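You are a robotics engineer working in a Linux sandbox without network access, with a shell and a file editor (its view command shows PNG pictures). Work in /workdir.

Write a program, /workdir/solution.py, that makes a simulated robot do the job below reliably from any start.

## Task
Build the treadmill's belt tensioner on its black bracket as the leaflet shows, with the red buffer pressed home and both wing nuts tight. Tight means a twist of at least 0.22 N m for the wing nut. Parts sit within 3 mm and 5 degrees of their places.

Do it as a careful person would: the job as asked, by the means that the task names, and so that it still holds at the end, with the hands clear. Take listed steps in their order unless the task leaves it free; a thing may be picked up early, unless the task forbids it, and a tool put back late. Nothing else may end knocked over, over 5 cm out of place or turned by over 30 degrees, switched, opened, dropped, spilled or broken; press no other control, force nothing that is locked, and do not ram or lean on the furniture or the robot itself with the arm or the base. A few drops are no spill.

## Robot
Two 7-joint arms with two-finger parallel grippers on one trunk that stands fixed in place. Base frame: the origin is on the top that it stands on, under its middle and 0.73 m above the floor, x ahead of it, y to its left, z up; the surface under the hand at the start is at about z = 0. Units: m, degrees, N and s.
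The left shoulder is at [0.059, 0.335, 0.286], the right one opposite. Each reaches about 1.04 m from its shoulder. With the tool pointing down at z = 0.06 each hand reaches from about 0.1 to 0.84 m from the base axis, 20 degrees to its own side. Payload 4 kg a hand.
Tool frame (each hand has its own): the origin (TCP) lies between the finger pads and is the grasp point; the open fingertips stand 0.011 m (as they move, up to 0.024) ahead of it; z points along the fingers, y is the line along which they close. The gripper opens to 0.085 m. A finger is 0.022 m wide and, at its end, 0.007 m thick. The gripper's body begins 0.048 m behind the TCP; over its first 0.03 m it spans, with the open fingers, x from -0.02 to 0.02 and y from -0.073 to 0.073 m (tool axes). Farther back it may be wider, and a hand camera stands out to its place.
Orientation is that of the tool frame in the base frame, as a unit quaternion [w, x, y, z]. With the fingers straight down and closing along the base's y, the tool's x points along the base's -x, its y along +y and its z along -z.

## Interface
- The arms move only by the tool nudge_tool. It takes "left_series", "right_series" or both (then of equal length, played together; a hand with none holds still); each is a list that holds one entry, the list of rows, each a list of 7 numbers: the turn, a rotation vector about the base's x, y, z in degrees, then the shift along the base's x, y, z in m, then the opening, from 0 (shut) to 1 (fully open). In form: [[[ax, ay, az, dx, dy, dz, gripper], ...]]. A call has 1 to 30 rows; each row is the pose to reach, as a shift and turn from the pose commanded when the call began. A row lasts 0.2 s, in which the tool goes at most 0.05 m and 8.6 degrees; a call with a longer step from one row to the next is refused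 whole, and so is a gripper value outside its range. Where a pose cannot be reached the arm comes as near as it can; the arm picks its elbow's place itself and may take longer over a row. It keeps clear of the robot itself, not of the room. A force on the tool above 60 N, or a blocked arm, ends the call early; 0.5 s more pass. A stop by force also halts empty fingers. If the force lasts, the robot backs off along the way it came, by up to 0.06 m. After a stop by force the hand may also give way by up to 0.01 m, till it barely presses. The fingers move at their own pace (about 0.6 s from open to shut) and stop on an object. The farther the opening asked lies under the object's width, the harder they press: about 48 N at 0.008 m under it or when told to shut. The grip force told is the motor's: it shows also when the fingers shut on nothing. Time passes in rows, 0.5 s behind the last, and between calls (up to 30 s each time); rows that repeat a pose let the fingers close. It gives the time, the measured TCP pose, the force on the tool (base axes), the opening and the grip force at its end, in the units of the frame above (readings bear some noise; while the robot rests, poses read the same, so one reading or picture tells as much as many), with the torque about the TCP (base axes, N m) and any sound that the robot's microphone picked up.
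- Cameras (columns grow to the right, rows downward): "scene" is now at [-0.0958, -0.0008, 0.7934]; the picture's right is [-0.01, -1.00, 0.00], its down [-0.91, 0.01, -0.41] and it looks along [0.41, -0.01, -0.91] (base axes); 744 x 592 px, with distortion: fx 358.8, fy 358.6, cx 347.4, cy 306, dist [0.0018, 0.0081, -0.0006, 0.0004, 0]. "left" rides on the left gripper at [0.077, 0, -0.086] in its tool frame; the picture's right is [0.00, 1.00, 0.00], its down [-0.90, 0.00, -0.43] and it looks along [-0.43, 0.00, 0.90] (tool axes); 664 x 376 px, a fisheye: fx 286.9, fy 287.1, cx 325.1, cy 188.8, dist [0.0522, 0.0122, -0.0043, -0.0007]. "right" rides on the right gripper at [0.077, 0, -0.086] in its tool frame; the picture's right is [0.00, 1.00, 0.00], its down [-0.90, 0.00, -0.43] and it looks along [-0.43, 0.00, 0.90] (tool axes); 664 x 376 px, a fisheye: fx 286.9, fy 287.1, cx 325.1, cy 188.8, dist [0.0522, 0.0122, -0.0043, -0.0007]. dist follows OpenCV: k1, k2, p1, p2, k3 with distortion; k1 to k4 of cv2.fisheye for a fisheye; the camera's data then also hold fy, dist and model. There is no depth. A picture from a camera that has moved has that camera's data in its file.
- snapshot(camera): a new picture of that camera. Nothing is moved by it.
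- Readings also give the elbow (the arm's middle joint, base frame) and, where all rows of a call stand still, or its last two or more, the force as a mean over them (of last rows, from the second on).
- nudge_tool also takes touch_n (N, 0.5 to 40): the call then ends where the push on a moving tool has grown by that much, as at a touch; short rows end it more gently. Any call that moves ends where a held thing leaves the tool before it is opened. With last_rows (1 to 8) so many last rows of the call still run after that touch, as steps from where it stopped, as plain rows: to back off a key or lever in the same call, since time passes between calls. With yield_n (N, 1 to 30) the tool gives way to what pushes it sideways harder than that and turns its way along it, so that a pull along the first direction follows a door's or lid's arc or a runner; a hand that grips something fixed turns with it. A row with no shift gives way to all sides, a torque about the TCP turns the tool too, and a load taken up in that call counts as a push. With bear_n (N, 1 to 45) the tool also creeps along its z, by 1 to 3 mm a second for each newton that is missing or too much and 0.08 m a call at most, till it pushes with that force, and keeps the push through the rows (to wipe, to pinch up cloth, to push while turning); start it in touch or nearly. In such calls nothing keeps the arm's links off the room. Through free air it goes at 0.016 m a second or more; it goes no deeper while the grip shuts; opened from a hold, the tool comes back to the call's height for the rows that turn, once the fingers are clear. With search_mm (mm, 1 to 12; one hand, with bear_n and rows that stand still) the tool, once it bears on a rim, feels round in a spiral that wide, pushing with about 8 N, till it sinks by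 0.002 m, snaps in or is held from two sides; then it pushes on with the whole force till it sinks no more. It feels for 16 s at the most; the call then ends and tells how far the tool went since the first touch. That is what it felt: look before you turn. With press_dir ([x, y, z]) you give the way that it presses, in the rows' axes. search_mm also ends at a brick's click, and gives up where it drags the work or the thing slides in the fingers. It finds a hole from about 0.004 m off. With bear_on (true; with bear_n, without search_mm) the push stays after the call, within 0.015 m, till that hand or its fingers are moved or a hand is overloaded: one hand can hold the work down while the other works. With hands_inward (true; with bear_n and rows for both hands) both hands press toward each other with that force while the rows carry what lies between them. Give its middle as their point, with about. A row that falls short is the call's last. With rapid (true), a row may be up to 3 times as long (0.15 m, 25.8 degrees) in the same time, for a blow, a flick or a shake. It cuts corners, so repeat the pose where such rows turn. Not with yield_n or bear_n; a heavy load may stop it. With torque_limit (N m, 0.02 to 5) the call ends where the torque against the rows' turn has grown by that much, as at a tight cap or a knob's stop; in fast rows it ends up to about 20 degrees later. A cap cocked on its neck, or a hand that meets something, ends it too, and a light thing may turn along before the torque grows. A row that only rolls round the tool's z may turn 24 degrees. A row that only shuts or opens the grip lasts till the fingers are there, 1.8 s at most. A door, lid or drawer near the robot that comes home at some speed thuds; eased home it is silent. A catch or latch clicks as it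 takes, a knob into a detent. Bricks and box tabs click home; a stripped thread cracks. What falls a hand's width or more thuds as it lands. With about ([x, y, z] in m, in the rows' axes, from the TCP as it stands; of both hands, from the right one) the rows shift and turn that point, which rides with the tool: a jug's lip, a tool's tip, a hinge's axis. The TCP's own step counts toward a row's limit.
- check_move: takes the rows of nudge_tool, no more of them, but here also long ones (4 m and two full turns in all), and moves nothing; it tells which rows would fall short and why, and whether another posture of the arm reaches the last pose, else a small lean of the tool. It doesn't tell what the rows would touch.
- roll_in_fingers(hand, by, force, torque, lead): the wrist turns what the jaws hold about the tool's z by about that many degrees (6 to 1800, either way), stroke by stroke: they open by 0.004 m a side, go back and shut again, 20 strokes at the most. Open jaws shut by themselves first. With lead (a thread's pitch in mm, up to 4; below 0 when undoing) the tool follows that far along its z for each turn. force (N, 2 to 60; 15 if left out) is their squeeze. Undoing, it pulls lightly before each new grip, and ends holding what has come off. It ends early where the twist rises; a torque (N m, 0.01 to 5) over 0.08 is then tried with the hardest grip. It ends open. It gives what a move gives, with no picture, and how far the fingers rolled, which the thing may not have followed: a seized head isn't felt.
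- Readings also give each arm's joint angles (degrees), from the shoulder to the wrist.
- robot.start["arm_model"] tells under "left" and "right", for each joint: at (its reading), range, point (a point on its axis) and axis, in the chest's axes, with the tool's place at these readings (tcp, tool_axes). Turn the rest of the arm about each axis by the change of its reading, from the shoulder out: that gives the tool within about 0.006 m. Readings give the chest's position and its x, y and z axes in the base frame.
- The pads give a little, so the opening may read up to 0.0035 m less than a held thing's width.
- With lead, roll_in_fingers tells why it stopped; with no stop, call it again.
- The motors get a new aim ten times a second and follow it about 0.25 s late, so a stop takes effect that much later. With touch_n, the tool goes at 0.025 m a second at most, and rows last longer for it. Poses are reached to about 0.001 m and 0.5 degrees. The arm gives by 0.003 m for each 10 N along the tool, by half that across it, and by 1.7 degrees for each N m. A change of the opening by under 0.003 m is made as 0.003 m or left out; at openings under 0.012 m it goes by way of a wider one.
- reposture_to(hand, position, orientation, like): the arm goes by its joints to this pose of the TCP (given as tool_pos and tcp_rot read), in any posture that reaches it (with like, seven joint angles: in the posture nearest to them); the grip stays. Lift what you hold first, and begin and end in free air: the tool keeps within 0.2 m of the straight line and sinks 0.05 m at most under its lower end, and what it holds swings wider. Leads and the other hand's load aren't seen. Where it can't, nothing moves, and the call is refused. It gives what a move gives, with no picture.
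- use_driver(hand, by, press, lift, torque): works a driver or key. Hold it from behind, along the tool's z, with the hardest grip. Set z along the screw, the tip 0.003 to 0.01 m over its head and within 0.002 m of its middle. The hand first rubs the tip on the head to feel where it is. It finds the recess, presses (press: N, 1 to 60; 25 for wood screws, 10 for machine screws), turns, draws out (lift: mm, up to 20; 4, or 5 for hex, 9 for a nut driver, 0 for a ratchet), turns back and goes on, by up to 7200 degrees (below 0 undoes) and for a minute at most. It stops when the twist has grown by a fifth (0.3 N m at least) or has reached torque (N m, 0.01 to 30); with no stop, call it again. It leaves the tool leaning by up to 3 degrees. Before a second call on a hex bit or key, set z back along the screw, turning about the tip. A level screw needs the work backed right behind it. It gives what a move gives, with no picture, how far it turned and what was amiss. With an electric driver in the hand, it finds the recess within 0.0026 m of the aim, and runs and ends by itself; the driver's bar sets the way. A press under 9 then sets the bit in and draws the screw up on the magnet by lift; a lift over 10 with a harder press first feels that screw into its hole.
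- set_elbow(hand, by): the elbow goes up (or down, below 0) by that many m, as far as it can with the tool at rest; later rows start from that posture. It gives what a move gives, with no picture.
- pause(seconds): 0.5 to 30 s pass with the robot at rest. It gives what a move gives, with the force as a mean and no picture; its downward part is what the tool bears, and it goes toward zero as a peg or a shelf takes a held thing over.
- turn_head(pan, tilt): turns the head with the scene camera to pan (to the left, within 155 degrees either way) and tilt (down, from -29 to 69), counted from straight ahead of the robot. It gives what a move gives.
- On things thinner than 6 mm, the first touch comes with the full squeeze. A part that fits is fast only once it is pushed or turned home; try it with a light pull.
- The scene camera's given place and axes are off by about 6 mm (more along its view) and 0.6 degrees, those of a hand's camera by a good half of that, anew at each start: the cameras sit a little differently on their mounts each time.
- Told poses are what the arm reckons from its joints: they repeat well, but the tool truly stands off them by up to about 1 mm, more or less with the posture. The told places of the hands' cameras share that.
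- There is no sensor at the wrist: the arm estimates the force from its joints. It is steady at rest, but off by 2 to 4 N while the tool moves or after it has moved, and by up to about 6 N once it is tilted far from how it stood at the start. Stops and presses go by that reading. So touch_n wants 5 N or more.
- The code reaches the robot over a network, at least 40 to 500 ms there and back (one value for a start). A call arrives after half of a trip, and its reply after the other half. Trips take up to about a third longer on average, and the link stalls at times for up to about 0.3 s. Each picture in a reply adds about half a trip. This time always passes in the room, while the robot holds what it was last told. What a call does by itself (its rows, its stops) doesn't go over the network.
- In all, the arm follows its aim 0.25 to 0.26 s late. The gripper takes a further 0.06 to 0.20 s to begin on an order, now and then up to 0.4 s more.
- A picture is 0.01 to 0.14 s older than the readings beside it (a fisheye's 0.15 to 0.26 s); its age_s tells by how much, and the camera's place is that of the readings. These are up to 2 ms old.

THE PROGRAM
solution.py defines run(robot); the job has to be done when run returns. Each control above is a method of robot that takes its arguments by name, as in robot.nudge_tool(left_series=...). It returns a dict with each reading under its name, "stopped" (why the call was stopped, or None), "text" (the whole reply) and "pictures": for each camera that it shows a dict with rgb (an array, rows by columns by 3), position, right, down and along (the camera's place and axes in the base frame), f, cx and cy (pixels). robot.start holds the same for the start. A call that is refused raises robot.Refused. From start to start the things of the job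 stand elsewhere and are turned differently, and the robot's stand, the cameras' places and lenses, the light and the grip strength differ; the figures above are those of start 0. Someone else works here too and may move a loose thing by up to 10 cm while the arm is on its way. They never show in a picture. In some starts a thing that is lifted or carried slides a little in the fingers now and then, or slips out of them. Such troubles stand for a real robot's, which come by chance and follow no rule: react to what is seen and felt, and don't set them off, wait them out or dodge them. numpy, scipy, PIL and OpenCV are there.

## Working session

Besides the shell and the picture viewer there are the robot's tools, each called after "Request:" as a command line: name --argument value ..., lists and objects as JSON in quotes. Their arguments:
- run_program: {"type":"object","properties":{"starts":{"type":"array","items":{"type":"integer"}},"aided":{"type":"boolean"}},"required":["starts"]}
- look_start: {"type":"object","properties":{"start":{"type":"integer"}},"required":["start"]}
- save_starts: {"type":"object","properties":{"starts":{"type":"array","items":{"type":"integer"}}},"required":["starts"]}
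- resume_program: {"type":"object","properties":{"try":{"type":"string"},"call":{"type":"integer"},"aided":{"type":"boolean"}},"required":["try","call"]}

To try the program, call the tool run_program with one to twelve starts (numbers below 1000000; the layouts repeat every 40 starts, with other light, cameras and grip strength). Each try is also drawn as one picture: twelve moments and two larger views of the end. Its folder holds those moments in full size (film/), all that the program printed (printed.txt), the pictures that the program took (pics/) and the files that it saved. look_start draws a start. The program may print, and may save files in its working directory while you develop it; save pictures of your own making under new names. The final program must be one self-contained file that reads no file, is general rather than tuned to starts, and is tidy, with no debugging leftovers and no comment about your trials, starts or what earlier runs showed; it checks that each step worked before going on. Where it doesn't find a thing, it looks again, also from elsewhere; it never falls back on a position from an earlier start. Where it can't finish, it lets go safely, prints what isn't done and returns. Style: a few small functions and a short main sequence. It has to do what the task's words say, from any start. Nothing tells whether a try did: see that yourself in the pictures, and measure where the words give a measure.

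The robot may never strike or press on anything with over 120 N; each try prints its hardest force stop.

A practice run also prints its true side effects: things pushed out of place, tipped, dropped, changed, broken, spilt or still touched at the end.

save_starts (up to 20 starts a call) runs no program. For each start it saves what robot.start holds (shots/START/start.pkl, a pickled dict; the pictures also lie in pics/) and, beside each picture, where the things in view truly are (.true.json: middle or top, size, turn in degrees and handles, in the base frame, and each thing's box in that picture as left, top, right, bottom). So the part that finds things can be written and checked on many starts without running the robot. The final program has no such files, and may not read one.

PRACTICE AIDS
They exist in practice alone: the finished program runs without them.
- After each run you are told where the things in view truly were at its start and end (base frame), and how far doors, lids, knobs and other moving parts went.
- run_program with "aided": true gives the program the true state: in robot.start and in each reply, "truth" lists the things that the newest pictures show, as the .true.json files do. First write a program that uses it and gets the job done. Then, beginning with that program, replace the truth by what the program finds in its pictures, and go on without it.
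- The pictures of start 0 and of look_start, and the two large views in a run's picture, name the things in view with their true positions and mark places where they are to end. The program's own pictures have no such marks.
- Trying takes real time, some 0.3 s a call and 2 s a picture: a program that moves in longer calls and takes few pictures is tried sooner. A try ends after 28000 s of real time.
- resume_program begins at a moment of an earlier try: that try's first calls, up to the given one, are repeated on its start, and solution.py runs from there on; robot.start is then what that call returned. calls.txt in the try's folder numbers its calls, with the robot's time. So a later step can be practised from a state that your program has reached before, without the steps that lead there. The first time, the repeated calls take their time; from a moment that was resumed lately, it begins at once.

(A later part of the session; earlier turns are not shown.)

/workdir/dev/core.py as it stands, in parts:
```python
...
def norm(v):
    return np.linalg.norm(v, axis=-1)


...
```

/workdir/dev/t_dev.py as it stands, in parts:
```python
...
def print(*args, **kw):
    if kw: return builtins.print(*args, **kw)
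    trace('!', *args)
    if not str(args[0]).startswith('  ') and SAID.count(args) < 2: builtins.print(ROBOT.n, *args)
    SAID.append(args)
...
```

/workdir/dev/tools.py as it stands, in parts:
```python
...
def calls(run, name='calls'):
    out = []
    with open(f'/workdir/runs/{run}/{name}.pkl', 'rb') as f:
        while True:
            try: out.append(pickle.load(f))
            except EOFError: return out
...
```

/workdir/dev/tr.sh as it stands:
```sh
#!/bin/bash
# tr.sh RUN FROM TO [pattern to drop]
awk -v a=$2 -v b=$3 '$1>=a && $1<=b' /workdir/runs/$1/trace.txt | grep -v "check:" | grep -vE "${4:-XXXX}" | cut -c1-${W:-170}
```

```bash
cd /workdir; for r in 290 281 285 313; do echo "== $r"; grep -E "PIN|on pin" runs/028_start$r/trace.txt | awk '{ if ($3=="PIN-"||$3=="PIN+") printf "\n%s %s ", $3, $4; else if ($3=="on") printf "%s %s q=%s ", $5, $6, $7; else printf " keep %s", $5 }' | cut -c1-130; echo; done
```

```text
== 290

PIN+ bush <0.3,0.5,-0.2 0.8,-0.9,-0.2> q=0.82  keep <0.1,0.2,0.2
PIN- buffer <1.3,0.2,-0.9 -0.1,0.7,-0.0> q=0.11 
PIN+ buffer <0.2,0.1,2.2 0.4,0.4,0.0> q=0.82  keep <-0.3,-0.1,2.3
PIN- arm <0.0,-1.1,11.0 -0.2,-0.7,0.7> q=0.24 
PIN+ arm <-0.4,0.6,7.3 -0.1,3.8,-0.3> q=0.81  keep <-0.4,0.5,10.1
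PIN- washer <-0.2,-1.9,0.8 -0.3,-0.1,0.1> q=0.31 
PIN+ washer <0.1,0.7,-0.0 -0.5,-0.1,0.0> q=0.92  keep <-0.3,0.6,0.6
PIN- nut <-3.6,2.8,0.3 1.8,0.7,29.3> q=0.35 
PIN+ nut <-0.1,-0.4,7.3 -0.3,0.0,165.0> q=0.81  keep <0.2,-0.1,8.1
PIN- spacer <2.5,-1.8,26.1 -0.2,0.4,0.0> q=0.28 
PIN+ spacer <-0.1,-0.2,0.4 -0.7,-0.6,-0.0> q=0.86  keep <0.1,0.7,1.0
PIN- bearing <-0.9,-0.5,1.7 -0.0,0.0,-0.1> q=0.32 
PIN+ bearing <0.6,0.4,16.6 0.3,0.3,-0.3> q=0.88  keep <0.4,-0.6,24.4
PIN- pulley <1.7,-2.1,1.0 -0.6,0.1,0.0> q=0.29 
PIN+ pulley <1.4,-0.2,1.6 -1.7,-1.0,-0.4> q=0.67  keep <1.5,0.6,1.7
PIN- bearing <1.3,-0.6,0.4 -0.2,0.3,0.1> q=0.45 
PIN+ bearing <-0.7,-0.1,7.6 -0.2,0.5,-0.1> q=0.85  keep <0.6,-0.1,9.8
PIN- washer <0.4,0.5,-1.9 -0.7,0.5,-0.1> q=0.67 
PIN+ washer <-0.0,-0.7,-0.6 -0.8,-0.1,-0.0> q=0.79  keep <-0.2,-0.6,0.3
PIN- nut <2.7,1.7,3.1 -0.2,-0.5,151.1> q=0.44 
PIN+ nut <-1.1,-0.3,7.8 -0.3,0.2,15.2> q=0.80  keep <-0.9,-0.5,8.5
PIN- guide <-2.9,0.6,1.3 -0.5,1.1,-0.6> q=0.19 
PIN+ guide <0.2,0.5,0.6 -0.0,-0.4,0.4> q=0.88  keep <-0.7,0.6,-0.1

== 281

PIN+ bush <0.1,-0.0,-0.5 1.4,1.3,-0.1> q=0.86  keep <0.2,-0.1,0.4
PIN- buffer <-2.2,-1.5,4.3 -0.0,-0.3,-0.0> q=0.09 
PIN+ buffer <0.9,-0.2,1.8 0.0,0.3,0.0> q=0.85  keep <0.4,-0.2,1.5
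PIN- arm <-0.2,-1.3,10.7 0.2,-0.2,-0.2> q=0.23 
PIN+ arm <-0.7,0.5,4.3 -0.2,2.4,-0.2> q=0.83  keep <-0.7,0.5,8.9
PIN- washer <-2.1,1.4,5.0 0.1,-0.0,-0.0> q=0.26 
PIN+ washer <0.7,-0.4,-0.4 0.2,-0.5,-0.1> q=0.91  keep <0.2,-0.3,0.2
PIN- nut <-2.9,2.2,-0.2 1.1,0.8,81.1> q=0.39 
PIN+ nut <0.1,-0.1,7.0 -0.2,-0.1,150.2> q=0.84  keep <-0.0,-0.0,7.6
PIN- spacer <2.7,-1.6,4.8 -0.1,0.1,0.0> q=0.29 
PIN+ spacer <0.0,-0.4,1.7 0.1,-0.2,-0.0> q=0.82  keep <-0.0,-0.4,1.1
PIN- bearing <-0.8,-0.8,1.0 0.2,0.1,-0.0> q=0.31 
PIN+ bearing <0.3,-0.0,18.7 -0.8,0.8,-0.2> q=0.89  keep <0.6,0.1,24.2
PIN- pulley <-2.5,0.6,0.8 -0.1,3.0,-0.1> q=0.32 
PIN+ pulley <-0.3,-0.8,1.2 -1.5,-0.3,-0.3> q=0.64  keep <0.0,-0.1,1.6
PIN- bearing <0.9,0.6,-0.8 -0.0,0.2,-0.0> q=0.40 
PIN+ bearing <-0.3,-0.6,6.3 -1.3,-0.5,0.0> q=0.86  keep <-0.2,-0.6,8.7
PIN- washer <-1.2,0.5,-0.6 -0.2,-0.4,-0.0> q=0.77 
PIN+ washer <-0.1,-0.5,1.7 -0.7,-0.8,0.0> q=0.77  keep <-0.5,-0.4,0.7
PIN- nut <-2.8,2.7,1.6 0.6,0.3,30.6> q=0.44 
PIN+ nut <0.7,-0.2,9.0 0.3,-0.1,135.8> q=0.78  keep <0.6,-0.6,8.5
PIN- guide <1.7,-2.0,-0.2 -0.5,1.1,0.3> q=0.25 
PIN+ guide <-0.1,0.2,0.1 0.0,-0.3,-0.1> q=0.90  keep <-0.6,-0.1,-0.4

== 285

PIN+ bush <0.4,0.1,-0.2 -0.9,-2.0,-0.1> q=0.83  keep <0.1,-0.1,0.7
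PIN- buffer <-0.5,-0.6,-1.3 -0.1,-0.6,-0.0> q=0.07 
PIN+ buffer <0.0,-0.4,1.5 0.2,0.7,0.0> q=0.83  keep <-0.5,0.5,2.6
PIN- arm <0.1,-1.3,11.3 -0.4,0.1,0.2> q=0.21 
PIN+ arm <0.1,-0.1,0.2 -0.8,-0.2,-0.0> q=0.87  keep <0.2,0.2,0.8
PIN- washer <2.5,2.3,6.7 0.2,0.1,-0.1> q=0.33 
PIN+ washer <-0.3,-0.2,-0.1 -0.1,0.4,-0.0> q=0.91  keep <-0.1,-0.2,1.6
PIN- nut <2.9,2.0,1.1 -1.0,-2.8,129.6> q=0.34 
PIN+ nut <-0.2,-0.4,7.5 0.1,0.2,32.2> q=0.85  keep <-0.3,-0.6,7.8
PIN- spacer <-2.9,-2.1,36.8 -0.2,0.8,0.0> q=0.23 
PIN+ spacer <0.2,0.3,0.6 -0.1,-0.5,-0.0> q=0.82  keep <0.7,0.6,0.8
PIN- bearing <0.8,-1.0,-0.2 0.2,-0.1,0.0> q=0.27 
PIN+ bearing <0.8,0.1,22.1 -0.2,0.8,-0.3> q=0.91  keep <0.3,0.1,26.8
PIN- pulley <-1.1,1.0,1.1 0.4,0.6,0.1> q=0.30 <0.9,-1.3,1.3 -0.6,0.9,0.1> q=0.28 
PIN+ pulley <0.3,-0.5,1.2 -0.6,-0.3,-0.4> q=0.65  keep <0.6,0.1,1.8
PIN- bearing <0.9,0.4,-0.2 0.6,0.6,-0.1> q=0.44 
PIN+ bearing <0.2,0.1,5.0 0.0,-0.5,-0.0> q=0.86  keep <-0.0,0.3,8.3
PIN- washer <-0.8,1.0,-1.0 -0.8,-0.8,-0.0> q=0.64 
PIN+ washer <0.4,0.4,0.3 -0.3,-0.7,-0.1> q=0.74  keep <0.0,0.8,0.7
PIN- nut <0.8,-2.8,1.0 -0.8,-0.1,38.4> q=0.38 
PIN+ nut <0.3,0.5,8.7 0.2,0.1,135.2> q=0.75  keep <0.3,0.3,9.2
PIN- guide <4.2,-2.4,-1.1 -1.1,-3.4,1.9> q=0.21 
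PIN+ guide <0.9,0.0,0.9 -0.2,-0.5,0.6> q=0.86  keep <0.2,0.1,0.2

== 313

PIN+ bush <0.2,-0.6,-0.5 -1.8,-0.9,-0.1> q=0.81  keep <-0.5,0.1,0.5
PIN- buffer <-0.9,-0.1,-0.7 0.2,-0.3,0.0> q=0.09 
PIN+ buffer <0.2,0.1,1.3 0.1,0.2,-0.0> q=0.81  keep <-0.1,0.3,2.2
PIN- arm <-0.1,-1.1,11.0 -0.6,-0.1,-0.2> q=0.22 
PIN+ arm <1.0,0.8,5.4 -1.0,2.6,-0.4> q=0.86  keep <0.2,0.5,10.7
PIN- washer <0.5,-2.3,0.2 -0.5,-0.2,0.1> q=0.32 
PIN+ washer <0.1,1.0,-0.4 0.2,0.2,-0.1> q=0.89  keep <0.3,0.4,0.7
PIN- nut <3.2,2.3,-0.6 -1.2,-1.0,118.1> q=0.37 
PIN+ nut <-0.0,-0.4,7.5 -0.3,0.2,149.7> q=0.81  keep <-0.1,-0.2,8.1
PIN- spacer <-0.6,1.6,7.7 0.2,-0.3,-0.0> q=0.26 
PIN+ spacer <-0.0,0.1,3.4 -0.5,-0.5,-0.1> q=0.81  keep <-0.2,0.5,1.4
PIN- bearing <-0.5,0.2,-0.0 -0.1,0.2,-0.0> q=0.34 
PIN+ bearing <0.6,0.3,18.6 -0.3,0.7,-0.3> q=0.90  keep <0.1,-0.1,26.1
PIN- pulley <1.0,-2.3,2.2 -0.4,0.5,0.1> q=0.29 
PIN+ pulley <0.7,-0.5,0.6 -1.2,-0.7,-0.3> q=0.64  keep <0.7,0.1,2.2
PIN- bearing <2.5,-1.9,0.6 0.1,0.5,0.1> q=0.45 
PIN+ bearing <0.3,0.1,4.5 -0.7,1.1,-0.2> q=0.90  keep <0.4,-0.4,8.6
PIN- washer <1.5,1.0,-0.9 -0.2,0.6,-0.0> q=0.69 
PIN+ washer <-0.4,0.6,1.7 -0.5,0.8,-0.1> q=0.67  keep <-0.1,0.1,0.6
PIN- nut <2.9,1.8,3.0 -0.9,-1.1,130.9> q=0.43 <2.1,-0.7,-0.2 0.1,0.6,88.4> q=0.34 
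PIN+ nut <-0.6,0.3,7.9 0.1,-0.1,30.3> q=0.81  keep <-0.7,-0.0,8.7
PIN- guide <-3.0,2.1,2.2 0.6,1.5,-0.7> q=0.16 
PIN+ guide <-2.9,4.1,25.9 3.4,2.3,-1.2> q=0.32  keep <10.7,0.3,21.0
```

```bash
cd /workdir && W=200 dev/tr.sh 028_start313 640 1200 | grep -vE "stroke" | head -130
```

```text
640 1011s grip 15.10 -3.0,0.4,0.9 True -0.6,0.4,-1.5
643 1018s !    STOP 643 nudge_tool stopped in row 24 (right hand): the held thing left the tool; the commanded pose is now the measured one
643 1018s ! the right hand was stopped on its way
648 1023s on pin <2.1,-0.7,-0.2 0.1,0.6,88.4> 0.34
648 1023s ! nut: the right hand was stopped on its way
674 1056s survey <253.2,105.1,17.0 0.0,-0.0,-89.8> guide [ 231. -229.   40.] nut [362.  58.  19.]
674 1056s fetch nut
681 1073s inspect left nut <361.7,58.3,9.0 -0.0,-0.0,-124.1> <360.4,57.4,9.0 -0.0,-0.0,-123.9> 0.75
683 1078s plan left 27.75 16 lean 0.00 then 0.01 <252.2,6.7,88.4 0.0,-0.0,-60.2>
684 1078s before grip -0.7,-0.3,-0.0 0.67
686 1081s down -0.3,0.3,-0.4 -0.4,0.6,3.0
687 1082s grip 16.00 -0.4,0.8,2.8 True 0.0,-0.0,-0.5
700 1094s held nut <-0.3,0.0,-0.1 0.3,0.1,0.0> 0.76 <-1.1,0.1,-1.2 0.6,0.3,0.1> 0.77 <-1.9,0.2,-2.2 0.9,0.5,0.3> 0.77
700 1094s base <-0.0,-0.3,0.2 -0.0,-0.0,0.3> 0.73
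702 1098s peck 0.0,0.0 0.0,-0.1,9.3 0.1,0.2,3.6 16.00 7.50
704 1101s peck 0.9,0.0 1.0,0.1,9.8 0.4,0.7,3.5 16.00 7.50
706 1104s peck 0.5,0.8 -0.1,0.6,0.7 1.2,1.4,4.5 16.00 7.50
708 1107s PIN+ nut
713 1111s on pin <-0.6,0.3,7.9 0.1,-0.1,30.3> 0.81
713 1111s PIN keep <-0.7,-0.0,8.7 0.2,0.2,30.1>
717 1116s nut <-0.9,0.3,-0.0 0.1,0.1,0.2> 0.82
769 1288s !    STOP 769 nudge_tool stopped in row 15 (left hand): the torque grew by the amount asked; the commanded pose is now the measured one
772 1292s !    STOP 772 nudge_tool stopped in row 2 (left hand): the torque grew by the amount asked; the commanded pose is now the measured one
776 1296s nut <-1.6,-1.0,0.1 0.1,0.1,-1.4> 0.78
776 1296s FITTED nut
776 1296s PIN- guide
781 1301s on pin <-3.0,2.1,2.2 0.6,1.5,-0.7> 0.16
781 1301s fetch guide
786 1306s inspect left guide <231.4,-229.3,9.0 0.0,0.0,73.5> <234.0,-231.3,9.0 -0.0,0.0,73.7> 0.88
788 1311s plan left 9.67 72 lean 0.00 then 0.01 <249.3,-33.1,16.0 -0.0,-0.0,89.9>
789 1311s before grip -0.2,-0.2,-0.0 0.76
791 1314s down 0.5,-0.1,-0.7 0.0,-0.5,2.7
792 1316s grip 72.00 -0.1,-0.3,2.6 True 0.3,-0.1,-0.4
805 1327s held guide <4.3,0.1,0.0 0.0,-4.0,0.1> 0.76 <4.4,0.1,0.1 0.1,-4.2,0.1> 0.77 <4.9,0.1,0.9 0.2,-5.6,0.4> 0.81
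805 1327s base <2.3,2.9,-0.1 0.0,-0.0,-0.1> 0.68
807 1332s peck 0.0,0.0 -0.1,-9.8,21.1 0.9,-1.0,0.7 72.00 22.50
808 1334s push 0.8,-9.9,7.5 1.9,-1.3,2.6 72.00
810 1337s PIN+ guide
815 1342s on pin <-2.9,4.1,25.9 3.4,2.3,-1.2> 0.32
815 1342s PIN keep <10.7,0.3,21.0 -1.6,-0.5,179.3>
819 1351s press 5.20 -3.70 0.7,-0.7,5.2 0.00 
822 1354s ! guide: the guide is not on its pin
850 1388s survey <253.2,105.1,17.0 0.0,-0.0,-89.8>
850 1388s fetch guide
850 1388s ! guide: no guide is to be seen
878 1422s survey <253.2,105.1,17.0 0.0,-0.0,-89.8> guide [251. -45.  15.]
878 1422s fetch guide
883 1433s inspect left guide <251.3,-75.1,9.2 -60.4,61.4,74.6> <240.9,-15.1,18.1 75.7,75.1,-65.0> 0.45
883 1433s ! guide: the guide is no longer where it was
911 1471s survey <253.2,105.1,17.0 0.0,-0.0,-89.8>
911 1471s fetch guide
911 1471s ! guide: no guide is to be seen
939 1506s survey <253.2,105.1,17.0 0.0,-0.0,-89.8>
939 1506s fetch guide
939 1506s ! guide: no guide is to be seen
967 1540s survey <253.2,105.1,17.0 0.0,-0.0,-89.8> guide [251. -45.  15.]
967 1540s fetch guide
972 1550s inspect left guide <251.2,-75.2,9.4 -60.8,61.8,74.7> <266.5,-78.9,15.4 -76.1,73.9,64.5> 0.42
972 1550s ! guide: the guide is no longer where it was
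1000 1589s survey <253.2,105.1,17.0 0.0,-0.0,-89.8>
1000 1589s fetch guide
1000 1589s ! guide: no guide is to be seen
1028 1623s survey <253.2,105.1,17.0 0.0,-0.0,-89.8> guide [249. -48.  25.]
1028 1623s fetch guide
1033 1634s inspect left guide <253.4,-76.7,14.5 -56.8,58.7,92.7> <253.4,-77.1,9.0 -65.7,65.7,71.4> 0.56
1033 1634s ! guide: the guide could not be taken as it lay
1033 1634s fetch guide
1038 1642s inspect left guide <253.4,-77.1,14.0 -65.7,65.7,71.4> <256.6,-33.5,0.0 -0.0,0.0,90.1> 0.51
1038 1642s ! guide: the guide could not be taken as it lay
1038 1642s fetch guide
1045 1658s inspect right guide <256.6,-33.5,67.0 127.3,-127.2,0.0> <254.1,-78.4,12.5 -75.6,76.2,64.7> 0.48
1045 1658s ! guide: the guide is no longer where it was
1071 1689s survey <253.2,105.1,17.0 0.0,-0.0,-89.8> guide [252. -45.  18.]
1071 1689s fetch guide
1076 1699s inspect left guide <251.6,-76.0,12.8 -61.8,62.7,73.8> <266.3,-78.5,14.8 -75.8,73.4,64.6> 0.42
1078 1707s plan left 328.55 72 lean 2.91 then 2.91 <418.7,28.9,27.0 -98.0,54.8,84.6>
1079 1707s before grip -2.8,-3.6,-0.0 0.23
1079 1707s ! guide: the guide is no longer where it was
1107 1746s survey <253.2,105.1,17.0 0.0,-0.0,-89.8>
1107 1746s fetch guide
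1107 1746s ! guide: no guide is to be seen
1135 1782s survey <253.2,105.1,17.0 0.0,-0.0,-89.8>
1135 1782s fetch guide
1135 1782s ! guide: no guide is to be seen
1163 1816s survey <253.2,105.1,17.0 0.0,-0.0,-89.8> guide [252. -45.  14.]
1163 1816s fetch guide
1168 1826s inspect left guide <251.7,-76.1,9.7 -62.8,65.1,72.9> <265.7,-79.2,16.3 -76.4,75.2,63.0> 0.50
1168 1826s ! guide: the guide could not be taken as it lay
1168 1826s fetch guide
1173 1833s inspect left guide <265.7,-79.2,21.3 -76.4,75.2,63.0> <292.2,-43.5,9.0 -127.1,0.5,127.1> 0.47
1173 1833s ! guide: the guide could not be taken as it lay
1173 1833s fetch guide
1178 1840s inspect left guide <230.2,-43.0,14.0 127.1,-0.5,127.1> <234.0,-41.5,9.0 0.6,90.0,-0.6> 0.31
1178 1840s ! guide: the guide is no longer where it was
1180 1848s ! Not done: guide
1180 1848s end real 2765.83 cpu 183.19
```

```bash
cd /workdir && dev/py e40.py 028_start313:790:812 2>&1 | cut -c1-330; cat dev/e40.py
```

```text
790 left 1 [ 0.  -0.  -0.4 -0.2 -0.2  0.  85.3] {} -> [ 232.1 -237.8   94.3] [1.6, -0.7, 2.7] [0.07, 0.29, -0.02] 0.0848 [53.3, 57.3, -44.2, 69.2, 39.5, 68.1, 9.1]  
791 left 9 [ -0.    0.   -0.    0.    0.  -33.5  85.3] {'touch_n': 9} -> [ 232.4 -238.3   60.5] [0.0, -0.5, 2.7] [0.15, 0.1, -0.06] 0.0848 [53.7, 59.7, -42.7, 70.6, 40.8, 64.4, 8.2]  
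792 left 3 [-0.  0. -0.  0.  0.  0. 63.] {} -> [ 232.2 -238.3   60.8] [-0.1, -0.3, 2.6] [0.12, 0.09, -0.07] 0.072 [53.7, 59.7, -42.7, 70.6, 40.7, 64.5, 8.2]  
793 left 3 [-0.  0. -0.  0.  0. 25. 63.] {} -> [ 232.3 -238.4   86.2] [-1.5, -1.0, 0.0] [0.18, -0.14, -0.12] 0.072 [53.6, 57.8, -43.4, 69.5, 39.4, 67.1, 9.1]  
794 check_move
795 left 11 [ -0.   -0.   16.6 -32.6 198.1  58.2  63. ] {} -> [199.4 -40.  144.1] [-0.3, 2.0, 4.1] [-0.4, 0.0, -0.01] 0.072 [36.0, 32.3, -48.2, 109.1, 30.7, 52.1, -9.0]  
796 snapshot
797 check_move
798 left 6 [ 0.  -0.  -0.  50.1 49.9  0.  63. ] {} -> [249.6   7.3 151.4] [0.2, 0.4, 19.3] [-0.19, 0.29, 0.16] 0.072 [24.1, 29.2, -49.4, 112.5, 28.8, 51.0, 1.9]  
799 snapshot
800 check_move
801 left 6 [  0.   -0.   -0.   49.9 -50.1   0.   63. ] {} -> [299.5 -39.6 143.9] [1.0, 1.1, 3.8] [-0.12, 0.19, -0.07] 0.072 [26.9, 37.0, -46.8, 100.8, 32.3, 56.3, 4.0]  
802 snapshot
803 check_move
804 left 7 [  0.   -0.   -0.  -50.    0.1 -25.   63. ] {} -> [249.5 -41.3 123.6] [-0.8, 1.5, 13.8] [0.27, 0.14, 0.06] 0.072 [32.3, 36.7, -46.2, 106.3, 33.8, 51.9, -4.3]  
805 snapshot
806 left 4 [ -4.   -0.   -0.2   2.6  -3.  -21.   63. ] {} -> [251.5 -53.8 106.1] [-2.4, -15.4, 14.3] [0.01, -0.05, 0.0] 0.072 [31.4, 37.2, -45.1, 110.2, 36.9, 42.6, -5.7]  
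807 left 16 [ -0.   -0.    0.    0.    0.  -30.5  63. ] {'touch_n': 7} -> [251.8 -52.9  89.5] [0.9, -1.0, 0.7] [0.17, 0.1, -0.11] 0.072 [32.4, 38.6, -43.3, 111.2, 38.5, 40.1, -6.9]  stopped in row 9 (left hand): the force on the tool changed 
808 left 10 [ -0.  -0.   0.   0.   0. -14.  63.] {'touch_n': np.float64(26.0)} -> [252.7 -53.   75.9] [1.9, -1.3, 2.6] [0.39, 0.26, -0.02] 0.072 [33.5, 39.9, -41.5, 111.7, 40.0, 38.2, -8.1]  
809 left 2 [-0.  -0.   0.   0.   0.   0.  85.3] {} -> [252.7 -53.   75.9] [1.9, -1.4, 3.4] [0.4, 0.26, -0.02] 0.0853 [33.5, 39.9, -41.5, 111.8, 40.0, 38.2, -8.1]  
810 left 6 [-0.  -0.   0.   0.   0.  78.  85.3] {} -> [252.1 -53.6 154.9] [2.2, -0.4, 0.2] [0.08, 0.42, -0.18] 0.0853 [27.9, 32.8, -49.5, 106.6, 30.8, 49.7, -0.5]  
811 check_move
812 left 8 [ 3.9  1.1 30.3 35.1 85.6  5.9 85.3] {} -> [287.2  32.9 160.1] [-1.2, -2.7, 2.7] [0.42, -0.23, 0.07] 0.0853 [21.1, 25.3, -42.5, 112.5, 22.7, 49.7, -14.9]  
from tools import *
run,lo,hi=sys.argv[1].split(':'); C=calls(run)
for n in range(int(lo),int(hi)+1):
    name,args,r=C[n]
    if name!='nudge_tool': print(n,name); continue
    k=next(k for k in args if k.endswith('series')); h=k[:-7]; rows=np.array(args[k][0])
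    print(n,h,len(rows),np.r_[rows[-1,:3],1000*rows[-1,3:6],rows[-1,6]*85.3].round(1),{a:b for a,b in args.items() if a!=k},'->',(1000*np.array(r[h+'_tool_pos'])).round(1),r[h+'_contact_force'],r[h+'_wrist_torque'],r[h+'_finger_gap'],r[h+'_joint angles'],r.get('heard') or '',(r['stopped'] or '')[:60])
    if len(sys.argv)>2: print('    ',[(t['name'].split()[-1],np.round(1000*np.array(t['centre'])).astype(int).tolist(),t['yaw'],t.get('tilt')) for t in r.get('truth') or [] if t['name'].split()[-1] in sys.argv[2].split(',')])
```

```bash
cd /workdir && W=200 dev/tr.sh 028_start285 340 620 | grep -vE "stroke" | head -80; grep -n -i "force" runs/028_start285/trace.txt | head
```

```text
351 739s !    STOP 351 nudge_tool stopped in row 15 (left hand): the torque grew by the amount asked; the commanded pose is now the measured one
354 745s !    STOP 354 nudge_tool stopped in row 3 (left hand): the torque grew by the amount asked; the commanded pose is now the measured one
358 750s nut <-0.5,-0.3,0.0 0.1,-0.1,157.2> 0.77
358 750s FITTED nut
358 750s PIN- spacer
363 756s on pin <-2.9,-2.1,36.8 -0.2,0.8,0.0> 0.23
363 756s fetch spacer
368 763s inspect left spacer <287.7,-256.4,9.0 -0.0,-0.0,-160.2> <287.4,-256.4,9.0 -0.0,-0.0,-75.1> 0.79
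370 768s plan left 15.75 18 lean 0.00 then 0.01 <249.6,-140.2,35.7 0.0,-0.0,-60.1>
371 768s before grip -4.5,-0.0,-0.0 0.02
371 768s ! spacer: the spacer is no longer where it was
399 816s survey <250.6,-45.2,17.0 0.0,-0.0,-90.1> guide [ 182. -381.   40.] pulley [106. -77.  14.] bearing [ 220. -321.   21.] bearing [ 385. -320.   21.] spacer [ 338. -288.   15.] washer [ 380. -24
399 816s fetch spacer
406 844s inspect left spacer <338.5,-287.6,9.0 -0.0,-0.0,-89.2> <337.9,-287.9,9.0 -0.0,-0.0,37.3> 0.80
408 849s plan left 21.01 18 lean 10.00 then 10.01 <249.6,-140.2,35.7 -0.0,-0.0,-30.1>
409 849s before grip 0.5,-0.5,-0.0 0.74
411 853s down 0.1,0.2,-0.7 0.6,-0.4,0.4
412 855s grip 16.60 1.5,0.3,0.0 True 0.5,0.1,-0.1
425 870s held spacer <-0.4,0.5,-0.3 0.2,0.1,0.0> 0.64 <-1.2,1.2,-2.7 0.7,0.6,0.0> 0.74 <-2.0,2.0,-4.9 0.3,0.3,-0.0> 0.79
425 870s base <0.7,-0.2,-0.0 0.0,0.0,-0.1> 0.83
428 882s peck 0.0,0.0 0.5,-0.8,0.8 0.7,2.1,3.3 16.60 37.50
430 885s PIN+ spacer
435 890s on pin <0.2,0.3,0.6 -0.1,-0.5,-0.0> 0.82
435 890s PIN keep <0.7,0.6,0.8 0.1,0.1,60.2>
439 899s press 0.50 1.52 0.1,-0.8,0.5 13.30 
440 901s press 8.90 1.22 -0.7,2.1,8.9 13.30 
441 902s press 18.80 1.02 -1.6,5.3,18.8 13.70 
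442 904s press 25.60 1.02 -1.6,5.1,25.6 13.70 
443 906s press 36.60 0.92 -2.5,9.2,36.6 11.10 
444 908s press 44.60 0.92 -2.9,11.9,44.6 11.10 
446 912s !    STOP 446 nudge_tool stopped in row 10 (left hand): the held thing left the tool; the commanded pose is now the measured one
448 915s FITTED spacer
448 915s PIN- bearing
453 920s on pin <0.8,-1.0,-0.2 0.2,-0.1,0.0> 0.27
453 920s fetch bearing
458 927s inspect left bearing <220.3,-320.5,17.0 -0.0,-0.0,-11.9> <219.8,-321.0,17.0 0.0,0.0,178.9> 0.90
460 932s plan left 20.50 30 lean 10.00 then 10.01 <249.2,-140.9,47.7 -0.0,0.0,179.8>
461 932s before grip 0.0,-0.2,0.0 0.83
463 936s down -0.6,0.2,-1.0 1.3,-0.8,-1.2
464 937s grip 29.60 1.2,-1.0,-0.8 True -0.3,0.1,-0.6
477 952s held bearing <-0.2,0.3,0.1 -0.2,0.0,0.0> 0.76 <-0.3,0.1,-0.1 -0.6,0.2,-0.0> 0.76 <0.1,-1.9,-3.2 -4.2,-0.3,-0.1> 0.74
477 952s base <0.9,0.2,-0.1 0.0,0.0,0.2> 0.79
479 959s peck 0.0,0.0 0.1,-0.4,26.8 1.1,-0.6,-0.9 29.60 27.20
480 962s push 0.4,-1.5,21.6 -0.4,3.0,14.5 29.20
482 965s PIN+ bearing
487 971s on pin <0.8,0.1,22.1 -0.2,0.8,-0.3> 0.91
487 971s PIN keep <0.3,0.1,26.8 -0.2,0.2,-90.2>
491 979s press -0.50 22.19 0.8,0.4,-0.5 13.70 
492 981s press 8.40 22.19 -0.2,2.9,8.4 13.70 
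493 983s press 17.80 22.09 -0.8,5.9,17.8 14.10 
494 984s press 18.60 17.39 0.0,6.3,18.6 14.10 
495 986s press 18.50 12.49 0.5,7.6,18.5 14.10 
496 988s press 19.50 7.89 0.0,6.7,19.5 14.10 
497 990s press 20.00 2.89 0.4,8.1,20.0 14.10 
498 992s press 26.60 1.19 -1.2,9.7,26.6 14.10 
499 993s press 36.10 1.09 -1.8,12.8,36.1 14.40 
500 995s press 43.70 0.99 -2.6,15.1,43.7 14.80 
501 997s press 47.00 0.99 -3.3,15.0,47.0 14.80 
503 1001s !    STOP 503 nudge_tool stopped in row 10 (left hand): the held thing left the tool; the commanded pose is now the measured one
505 1004s FITTED bearing
505 1004s PIN- pulley
510 1009s on pin <-1.1,1.0,1.1 0.4,0.6,0.1> 0.30
510 1009s fetch pulley
515 1018s inspect left pulley <106.6,-77.4,0.0 -0.0,-0.0,-162.3> <105.2,-77.5,-0.0 -0.0,-0.0,-86.5> 0.72
519 1035s plan left 12.10 55 lean 0.00 then 0.01 <249.7,-141.8,47.7 0.0,-0.0,-75.0>
520 1035s before grip 0.6,-0.9,0.0 0.64
522 1039s down -0.6,-0.0,-0.9 1.9,0.1,-0.3
523 1041s grip 54.40 0.9,-1.0,2.0 True -0.2,-0.3,0.2
526 1046s !    STOP 526 nudge_tool stopped in row 5 (left hand): the held thing left the tool; the commanded pose is now the measured one
526 1046s ! the left hand was stopped on its way
531 1051s on pin <0.9,-1.3,1.3 -0.6,0.9,0.1> 0.28
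531 1051s ! pulley: the left hand was stopped on its way
559 1096s survey <250.6,-45.2,17.0 0.0,-0.0,-90.1> guide [ 182. -382.   40.] pulley [ 156. -125.   19.] bearing [ 385. -321.   21.] washer [ 380. -246.   19.] nut [ 457. -311.   17.]
559 1096s fetch pulley
564 1114s inspect left pulley <158.7,-125.5,4.7 -0.1,-9.9,-0.7> <157.6,-125.7,4.2 0.1,-8.9,1.4> 0.64
566 1120s plan left 14.20 55 lean 8.87 then 0.01 <249.7,-141.8,47.7 -0.0,-0.0,-0.0>
567 1120s before grip 0.0,-0.1,0.0 0.64
569 1124s down -0.6,-0.1,-0.7 0.3,0.1,0.1
570 1126s grip 53.60 1.4,0.4,-1.2 True -0.5,-0.1,-0.6
583 1140s held pulley <0.3,-0.4,0.9 0.4,-0.9,0.0> 0.66 <0.6,-0.8,1.4 0.3,-1.3,0.0> 0.68 <0.6,-0.7,1.4 0.4,-1.5,0.0> 0.68
10:58 140s !    STOP 58 nudge_tool stopped in row 25 (right hand): the force on the tool passed its limit at 60 N (the readings are from after the stop); the commanded pose is now the measured one
```

```bash
cd /workdir && W=220 dev/tr.sh 028_start285 30 110 | head -40; dev/py e40.py 028_start285:50:64 bush 2>&1 | cut -c1-330
```

```text
30 59s survey <250.6,-45.2,17.0 0.0,-0.0,-90.1> arm [248. 106.  46.] guide [ 182. -381.   40.] pulley [107. -77.  14.] buffer [78. 76. 11.] bearing [ 385. -320.   21.] bearing [ 220. -320.   21.] bush [151. 224.  11.] sp
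30 59s fetch bush
37 102s inspect right bush <150.9,224.3,-0.0 0.0,-0.0,103.0> <150.5,224.0,-0.0 0.0,-0.0,106.3> 0.84
39 109s plan right 11.09 30 lean 0.00 then 0.01 <250.6,-45.2,17.0 -0.0,0.0,134.9>
40 109s before grip 0.8,0.3,-0.0 0.75
42 114s down 0.1,-0.0,-1.1 -0.4,-2.2,1.3
43 115s grip 28.10 -0.3,-2.1,1.4 True 0.2,0.1,-0.7
56 131s held bush <-0.2,0.9,-0.2 -0.9,0.1,-0.0> 0.79 <-0.3,1.2,-1.0 -1.6,-0.0,-0.0> 0.82 <-0.4,1.4,-1.4 -1.7,0.4,-0.0> 0.82
56 131s base <-0.1,-0.4,-0.6 0.0,0.0,0.1> 0.67
58 140s !    STOP 58 nudge_tool stopped in row 25 (right hand): the force on the tool passed its limit at 60 N (the readings are from after the stop); the commanded pose is now the measured one
58 140s peck 0.0,0.0 -0.0,-0.2,0.7 3.0,0.5,-1.9 28.10 17.50
60 144s PIN+ bush
65 149s on pin <0.4,0.1,-0.2 -0.9,-2.0,-0.1> 0.83
65 149s PIN keep <0.1,-0.1,0.7 -0.3,-0.1,-135.0>
69 158s press 0.60 0.61 0.9,-1.1,0.6 12.90 
72 162s FITTED bush
72 162s PIN- buffer
77 167s on pin <-0.5,-0.6,-1.3 -0.1,-0.6,-0.0> 0.07
77 167s fetch buffer
82 178s inspect right buffer <77.7,76.0,-0.0 -0.0,-0.0,-168.8> <77.5,75.9,-0.0 -0.0,-0.0,-89.9> 0.90
84 184s plan right 7.08 16 lean 0.00 then 0.01 <250.3,-95.1,16.4 0.0,-0.0,-135.0>
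85 184s before grip -0.1,0.3,-0.0 0.80
87 188s down 0.5,0.1,-0.5 1.1,0.1,0.8
88 189s grip 12.60 1.0,0.0,1.4 True 0.5,-0.0,-0.3
101 205s held buffer <0.3,0.0,-0.1 -0.0,0.6,-0.0> 0.66 <0.8,0.2,-1.3 -0.3,1.5,-0.1> 0.69 <1.3,0.3,-2.3 -0.5,2.2,-0.2> 0.69
101 205s base <-0.1,-0.0,-0.5 -0.0,-0.0,-0.2> 0.71
103 212s peck 0.0,0.0 0.2,0.6,2.6 -0.1,-0.5,0.4 14.80 18.50
104 215s push 0.0,0.4,0.4 0.7,-1.0,0.4 14.80
106 218s PIN+ buffer
50 snapshot
51 check_move
52 right 6 [  0.   -0.   -0.  -18.2  68.3   0.   21. ] {} -> [207.2 -19.9 134.5] [-0.7, -0.3, -1.6] [0.12, -0.22, 0.18] 0.0281 [67.4, 19.2, 3.9, 120.2, -2.0, 40.6, -2.2]  
     [('bush', [207, -21, 122], 129.0, 0)]
53 snapshot
54 check_move
55 right 6 [  0.   -0.   -0.   43.2 -25.1 -25.   21. ] {} -> [250.8 -46.1 110.2] [1.1, 0.5, -1.0] [0.04, 0.06, 0.17] 0.0281 [59.1, 22.2, 4.1, 122.3, -2.7, 35.7, 7.0]  
     [('bush', [250, -47, 97], 129.0, 0)]
56 snapshot
57 right 4 [ -0.5   0.7   0.1   0.4   1.1 -21.   21. ] {} -> [250.7 -44.2  88.4] [1.0, 0.4, -1.4] [0.2, -0.03, -0.04] 0.0281 [58.1, 25.5, 3.3, 122.7, -3.5, 32.5, 7.8]  
     [('bush', [250, -45, 76], 129.0, 1)]
58 right 25 [ -0.   -0.    0.    0.    0.  -49.4  21. ] {'touch_n': 7} -> [251.  -44.3  41.1] [3.0, 0.5, -1.9] [0.08, 0.36, -0.06] 0.0281 [57.2, 32.5, 2.2, 124.8, -4.1, 23.6, 8.4]  stopped in row 25 (right hand): the force on the tool passed
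     [('bush', [250, -46, 28], 129.0, 0)]
59 right 2 [-0.  0. -0.  0.  0.  0. 44.] {} -> [251.2 -43.9  41.5] [3.2, -1.2, -0.7] [0.31, 0.45, -0.08] 0.044 [57.2, 32.5, 2.2, 124.7, -4.1, 23.7, 8.4]  
     [('bush', [250, -45, 28], 128.0, 0)]
60 right 3 [-0.   0.  -0.   0.   0.  37.6 44. ] {} -> [251. -44.  79.] [0.7, -0.5, -2.8] [0.29, 0.03, -0.02] 0.044 [57.7, 26.9, 2.7, 123.2, -3.3, 30.6, 7.6]  
     [('bush', [250, -45, 28], 128.0, 0)]
61 check_move
62 right 7 [  0.4  -0.9  -0.  -75.4 -15.5  58.5  85.3] {} -> [176.  -59.5 137.6] [0.2, 0.2, -0.6] [0.2, -0.02, 0.05] 0.0851 [67.9, 13.7, 1.4, 128.3, -0.2, 37.8, -6.5]  
     [('bush', [250, -45, 28], 128.0, 0)]
63 snapshot
64 right 5 [  0.    0.    0.   99.3 -57.3   0.   85.3] {} -> [ 274.9 -117.6  137.2] [0.8, -1.3, -0.5] [0.27, 0.16, 0.05] 0.0851 [48.6, 14.5, 4.9, 127.2, -1.9, 38.2, 17.4]  
     [('bush', [250, -45, 28], 128.0, 0)]
```

```bash
cd /workdir && cat > dev/e59.py <<'EOF'
"""Travels (after check_move) that end with a notable force."""
from tools import *
import glob
for f in sorted(glob.glob('/workdir/runs/02[5-9]*/calls.pkl')+glob.glob('/workdir/runs/03*/calls.pkl')):
    run=f.split('/')[-2]
    if len(sys.argv)>1 and not any(run.startswith(a) for a in sys.argv[1:]): continue
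    C=calls(run); Tr=calls(run,'trace'); out=[]
    for n in range(2,len(C)):
        name,args,r=C[n]
        if name=='nudge_tool' and C[n-1][0]=='check_move' and isinstance(r,dict):
            h=next(k for k in args if k.endswith('series'))[:-7]; F=np.array(r[h+'_contact_force'])
            if np.linalg.norm(F)>8:
                kind=[a[1] for c,a,m in Tr if c<=n and a[0]=='fetch']
                out.append(f"{n}:{kind[-1] if kind else ''}:{F.round().astype(int).tolist()}")
    print(run,*out,flush=True)
EOF
export OMP_NUM_THREADS=1; dev/py e59.py; cat src/f_room.py
```

```text
025_start202
025_start212
025_start220 770:guide:[-1, 4, 17]
025_start229 737:guide:[-2, 2, 16]
025_start230 693:guide:[-1, 3, 14]
025_start231 674:guide:[0, -1, 16]
025_start232
025_start234
025_start235
025_start236
025_start237
025_start238
026_start162
026_start180 678:guide:[0, 3, 14]
026_start188 721:guide:[1, 3, 18]
026_start218 993:guide:[-1, -3, 15]
026_start235 725:guide:[-2, -2, 25]
026_start236 691:guide:[0, 4, 21]
026_start240
026_start243 656:guide:[-1, 3, 16]
026_start247
026_start253
026_start263 823:guide:[16, -1, 31] 1051:guide:[-1, 2, 22]
026_start279 683:guide:[-3, 1, 15]
027_start281 671:guide:[-1, -1, 16]
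027_start284
027_start285 841:guide:[-2, 2, 24]
027_start286 678:guide:[-3, -1, 18]
027_start288 655:guide:[-2, 4, 19]
027_start289
027_start290 837:guide:[-1, 0, 20]
027_start291 739:guide:[-2, 0, 22]
027_start294 800:guide:[-3, 3, 16]
027_start297 725:guide:[-2, 0, 18]
027_start302 678:guide:[-1, 1, 12]
027_start313
028_start281 746:guide:[0, 0, 17]
028_start285 851:guide:[-1, 1, 12]
028_start290 777:guide:[0, -2, 16]
028_start313 798:guide:[0, 0, 19] 804:guide:[-1, 2, 14]
# -------------------------------------------------------------------------------------------- free space

PLAY = 14
BEHIND = Shape([Prism([(250, -17), (450, -17), (450, 255), (345, 255)], -400, 105, SIDEWAYS),  # the leaflet
                box(105, 700, 300, 450, -17, 30)])
TRUNK = Shape([Cylinder(52, 0, 62), box(-120, 65, -30, 30, 0, 122), Cylinder(24, 0, 900),
               *(Cylinder(54, 0, 900, 59, y) for y in (335, -335)),
               *(box(5, 59, y - 36, y + 36, 0, 110) for y in (335, -335))])


def plate_points(outline, levels, spacing):
    """Points over a plate of each finger, from its outline (y, z) and some levels of x."""
    rim = np.vstack([np.linspace(a, b, 2 + int(norm(np.subtract(b, a)) / spacing)) for a, b in pairwise(outline)])
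    return np.array([(x, side * y, z) for x in levels for side in (-1, 1) for y, z in np.unique(rim, axis=0)])


@cache
def hull(gap):
    """Points over the fingers, and over the rest of the hand with its wrist and camera, in the tool frame."""
    y, z = gap / 2, fingertip(gap)
    pads = plate_points([(y, z - 37), (y, z), (y + 8, z), (y + 8, z - 20)], np.linspace(-11, 11, 5), 5)
    knuckles = plate_points([(y + 14, z - 20), (y + 14, z - 32), (y + 26, z - 43), (y + 26, z - 55)], (-9, 0, 9), 6)
    links = plate_points([(0, -50), (13, -50), (y + 7, z - 39), (y + 26, z - 50), (68, -80)], (-19, 0, 19), 12)
    camera = list(product((58, 80, 102), np.linspace(-50, 50, 7), (-80, -120)))
    rings = [circle(38 if depth < 130 else 47, -depth, 15)[0] for depth in range(65, 360, 20)]
    return np.vstack([pads, knuckles]), np.vstack([links, camera, *rings])


def closing_fingers(width):
    """Points over the way that the fingers go as they close on a thing, short of the thing itself."""
    gaps = width + 10, min(width + PLAY, OPEN)
    return np.vstack([hull(gap)[0] + (fingertip(width) - fingertip(gap)) * UP for gap in gaps])


class Relief:
    """How high things stand at each place of the table, on a grid of 1 mm."""

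    corner, size = np.array([-300, -950]), (1200, 1900)

    def __init__(self, things, ground=None):
        self.heights = ground.heights.copy() if ground else np.zeros(self.size, np.float32)
        self.widened = {}
        for shape, T in things:
            for solid in shape.solids:
                cells = self.cells(apply(T, solid.corners))
                area = tuple(slice(axis.min(), axis.max() + 1) for axis in cells)
                feet = np.moveaxis(np.mgrid[area], 0, -1).reshape(-1, 2) + self.corner
                begin, end = solid.span(apply(inv(T), np.c_[feet, 0 * feet[:, 0]]), T[2:3, :3])
                tops = np.where(end > begin, end, 0).reshape(self.heights[area].shape)
                self.heights[area] = np.maximum(self.heights[area], tops)

    def cells(self, points):
        return tuple((points[..., k] - self.corner[k] + 0.5).astype(int).clip(0, self.size[k] - 1) for k in (0, 1))

    def room(self, poses, points, margin):
        """For each pose, how far its points stay above everything that stands within a margin around them."""
        if margin not in self.widened:
            disc = cv2.getStructuringElement(cv2.MORPH_ELLIPSE, (2 * margin + 1,) * 2)
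            self.widened[margin] = cv2.dilate(self.heights, disc)
        points = apply(np.asarray(poses), points)
        return (points[..., 2] - self.widened[margin][self.cells(points)]).min(-1)

    def crowding(self, tools, width):
        """For each pose of a hand that grips or lets go, a cost for being close to things; infinite if it touches."""
        near, far = closing_fingers(width), hull(width)[1]
        costs = np.where(self.room(tools, near, 2) > 0, 0, np.inf)
        free = np.isfinite(costs)
        tools = tools[free]
        around = self.room(tools, far, 14)
        costs[free] = (np.where((self.room(tools, far, 7) > 3) & (around > -150), 0, np.inf) + 6 * (around < 12)
                       + 6 * (self.room(tools, near, 4) < 0) + 2 * (self.room(tools, near, 7) < 0))
        return costs

    def is_well_clear(self, tools, points, margin=14):
        """Whether the points of a hand keep a good distance, also from things that may have been moved."""
        return (self.room(tools, points, margin) > 15) & (apply(np.asarray(tools), points)[..., 2].min(-1) > 95)
```

```bash
cd /workdir && cat > dev/e60.py <<'EOF'
"""All calls that end with a notable force, by the trace label that follows."""
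from tools import *
import glob, collections
R=collections.defaultdict(list)
for f in sorted(glob.glob('/workdir/runs/0*/calls.pkl')):
    run=f.split('/')[-2]
    if not any(run.startswith(a) for a in sys.argv[1:]): continue
    C=calls(run); Tr=[t for t in calls(run,'trace') if t[1][0]!='!']
    for n in range(2,len(C)):
        name,args,r=C[n]
        if name=='nudge_tool' and isinstance(r,dict):
            h=next(k for k in args if k.endswith('series'))[:-7]; F=np.array(r[h+'_contact_force'])
            if np.linalg.norm(F)>9:
                kind=[a[1] for c,a,m in Tr if c<=n and a[0]=='fetch'][-1:]
                nxt=next(((a[0],c-n) for c,a,m in Tr if c>=n),('end',0))
                R[nxt[0],min(nxt[1],2),*kind].append((int(np.linalg.norm(F)),run[:3]+run[9:],n))
for k,v in sorted(R.items()): print(k,len(v),sorted(v)[-2:])
EOF
export OMP_NUM_THREADS=1; dev/py e60.py 026 027 028
```

```text
('FITTED', 2, 'arm') 4 [(50, '027313', 217), (51, '028285', 167)]
('FITTED', 2, 'bearing') 13 [(51, '028313', 460), (52, '028285', 502)]
('FITTED', 2, 'guide') 6 [(50, '028290', 802), (51, '026235', 744)]
('FITTED', 2, 'pulley') 15 [(50, '028290', 532), (51, '028313', 523)]
('FITTED', 2, 'spacer') 1 [(50, '028285', 445)]
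('grip', 0, 'nut') 2 [(9, '027286', 220), (10, '026180', 215)]
('held', 1, 'guide') 1 [(13, '028313', 804)]
('held', 2, 'guide') 21 [(24, '027285', 841), (25, '026235', 725)]
('laid', 0, 'guide') 1 [(32, '027285', 822)]
('laid', 0, 'pulley') 1 [(31, '026218', 714)]
('laid', 1, 'guide') 1 [(30, '027285', 821)]
('laid', 1, 'nut') 1 [(9, '026240', 194)]
('laid', 1, 'pulley') 1 [(27, '026218', 713)]
('peck', 1, 'guide') 1 [(21, '028313', 806)]
('press', 0, 'arm') 97 [(43, '027290', 152), (45, '028285', 166)]
('press', 0, 'bearing') 302 [(47, '027294', 430), (49, '028285', 501)]
('press', 0, 'buffer') 51 [(46, '028281', 128), (47, '026247', 117)]
('press', 0, 'bush') 12 [(24, '027302', 63), (29, '027286', 64)]
('press', 0, 'guide') 46 [(48, '028285', 877), (50, '028285', 878)]
('press', 0, 'pulley') 86 [(47, '028313', 522), (48, '026188', 475)]
('press', 0, 'spacer') 36 [(37, '028285', 443), (46, '028285', 444)]
('press', 0, 'washer') 7 [(34, '027285', 325), (38, '027313', 586)]
('push', 0, 'arm') 29 [(26, '028313', 175), (27, '027313', 207)]
('push', 0, 'bearing') 41 [(26, '027313', 539), (26, '028313', 558)]
('push', 0, 'buffer') 14 [(24, '027291', 135), (26, '027288', 129)]
('push', 0, 'pulley') 5 [(24, '027288', 438), (27, '027291', 525)]
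('survey', 2, 'guide') 1 [(35, '026263', 823)]
('wiggle', 0, 'arm') 22 [(13, '027313', 197), (14, '027313', 191)]
```

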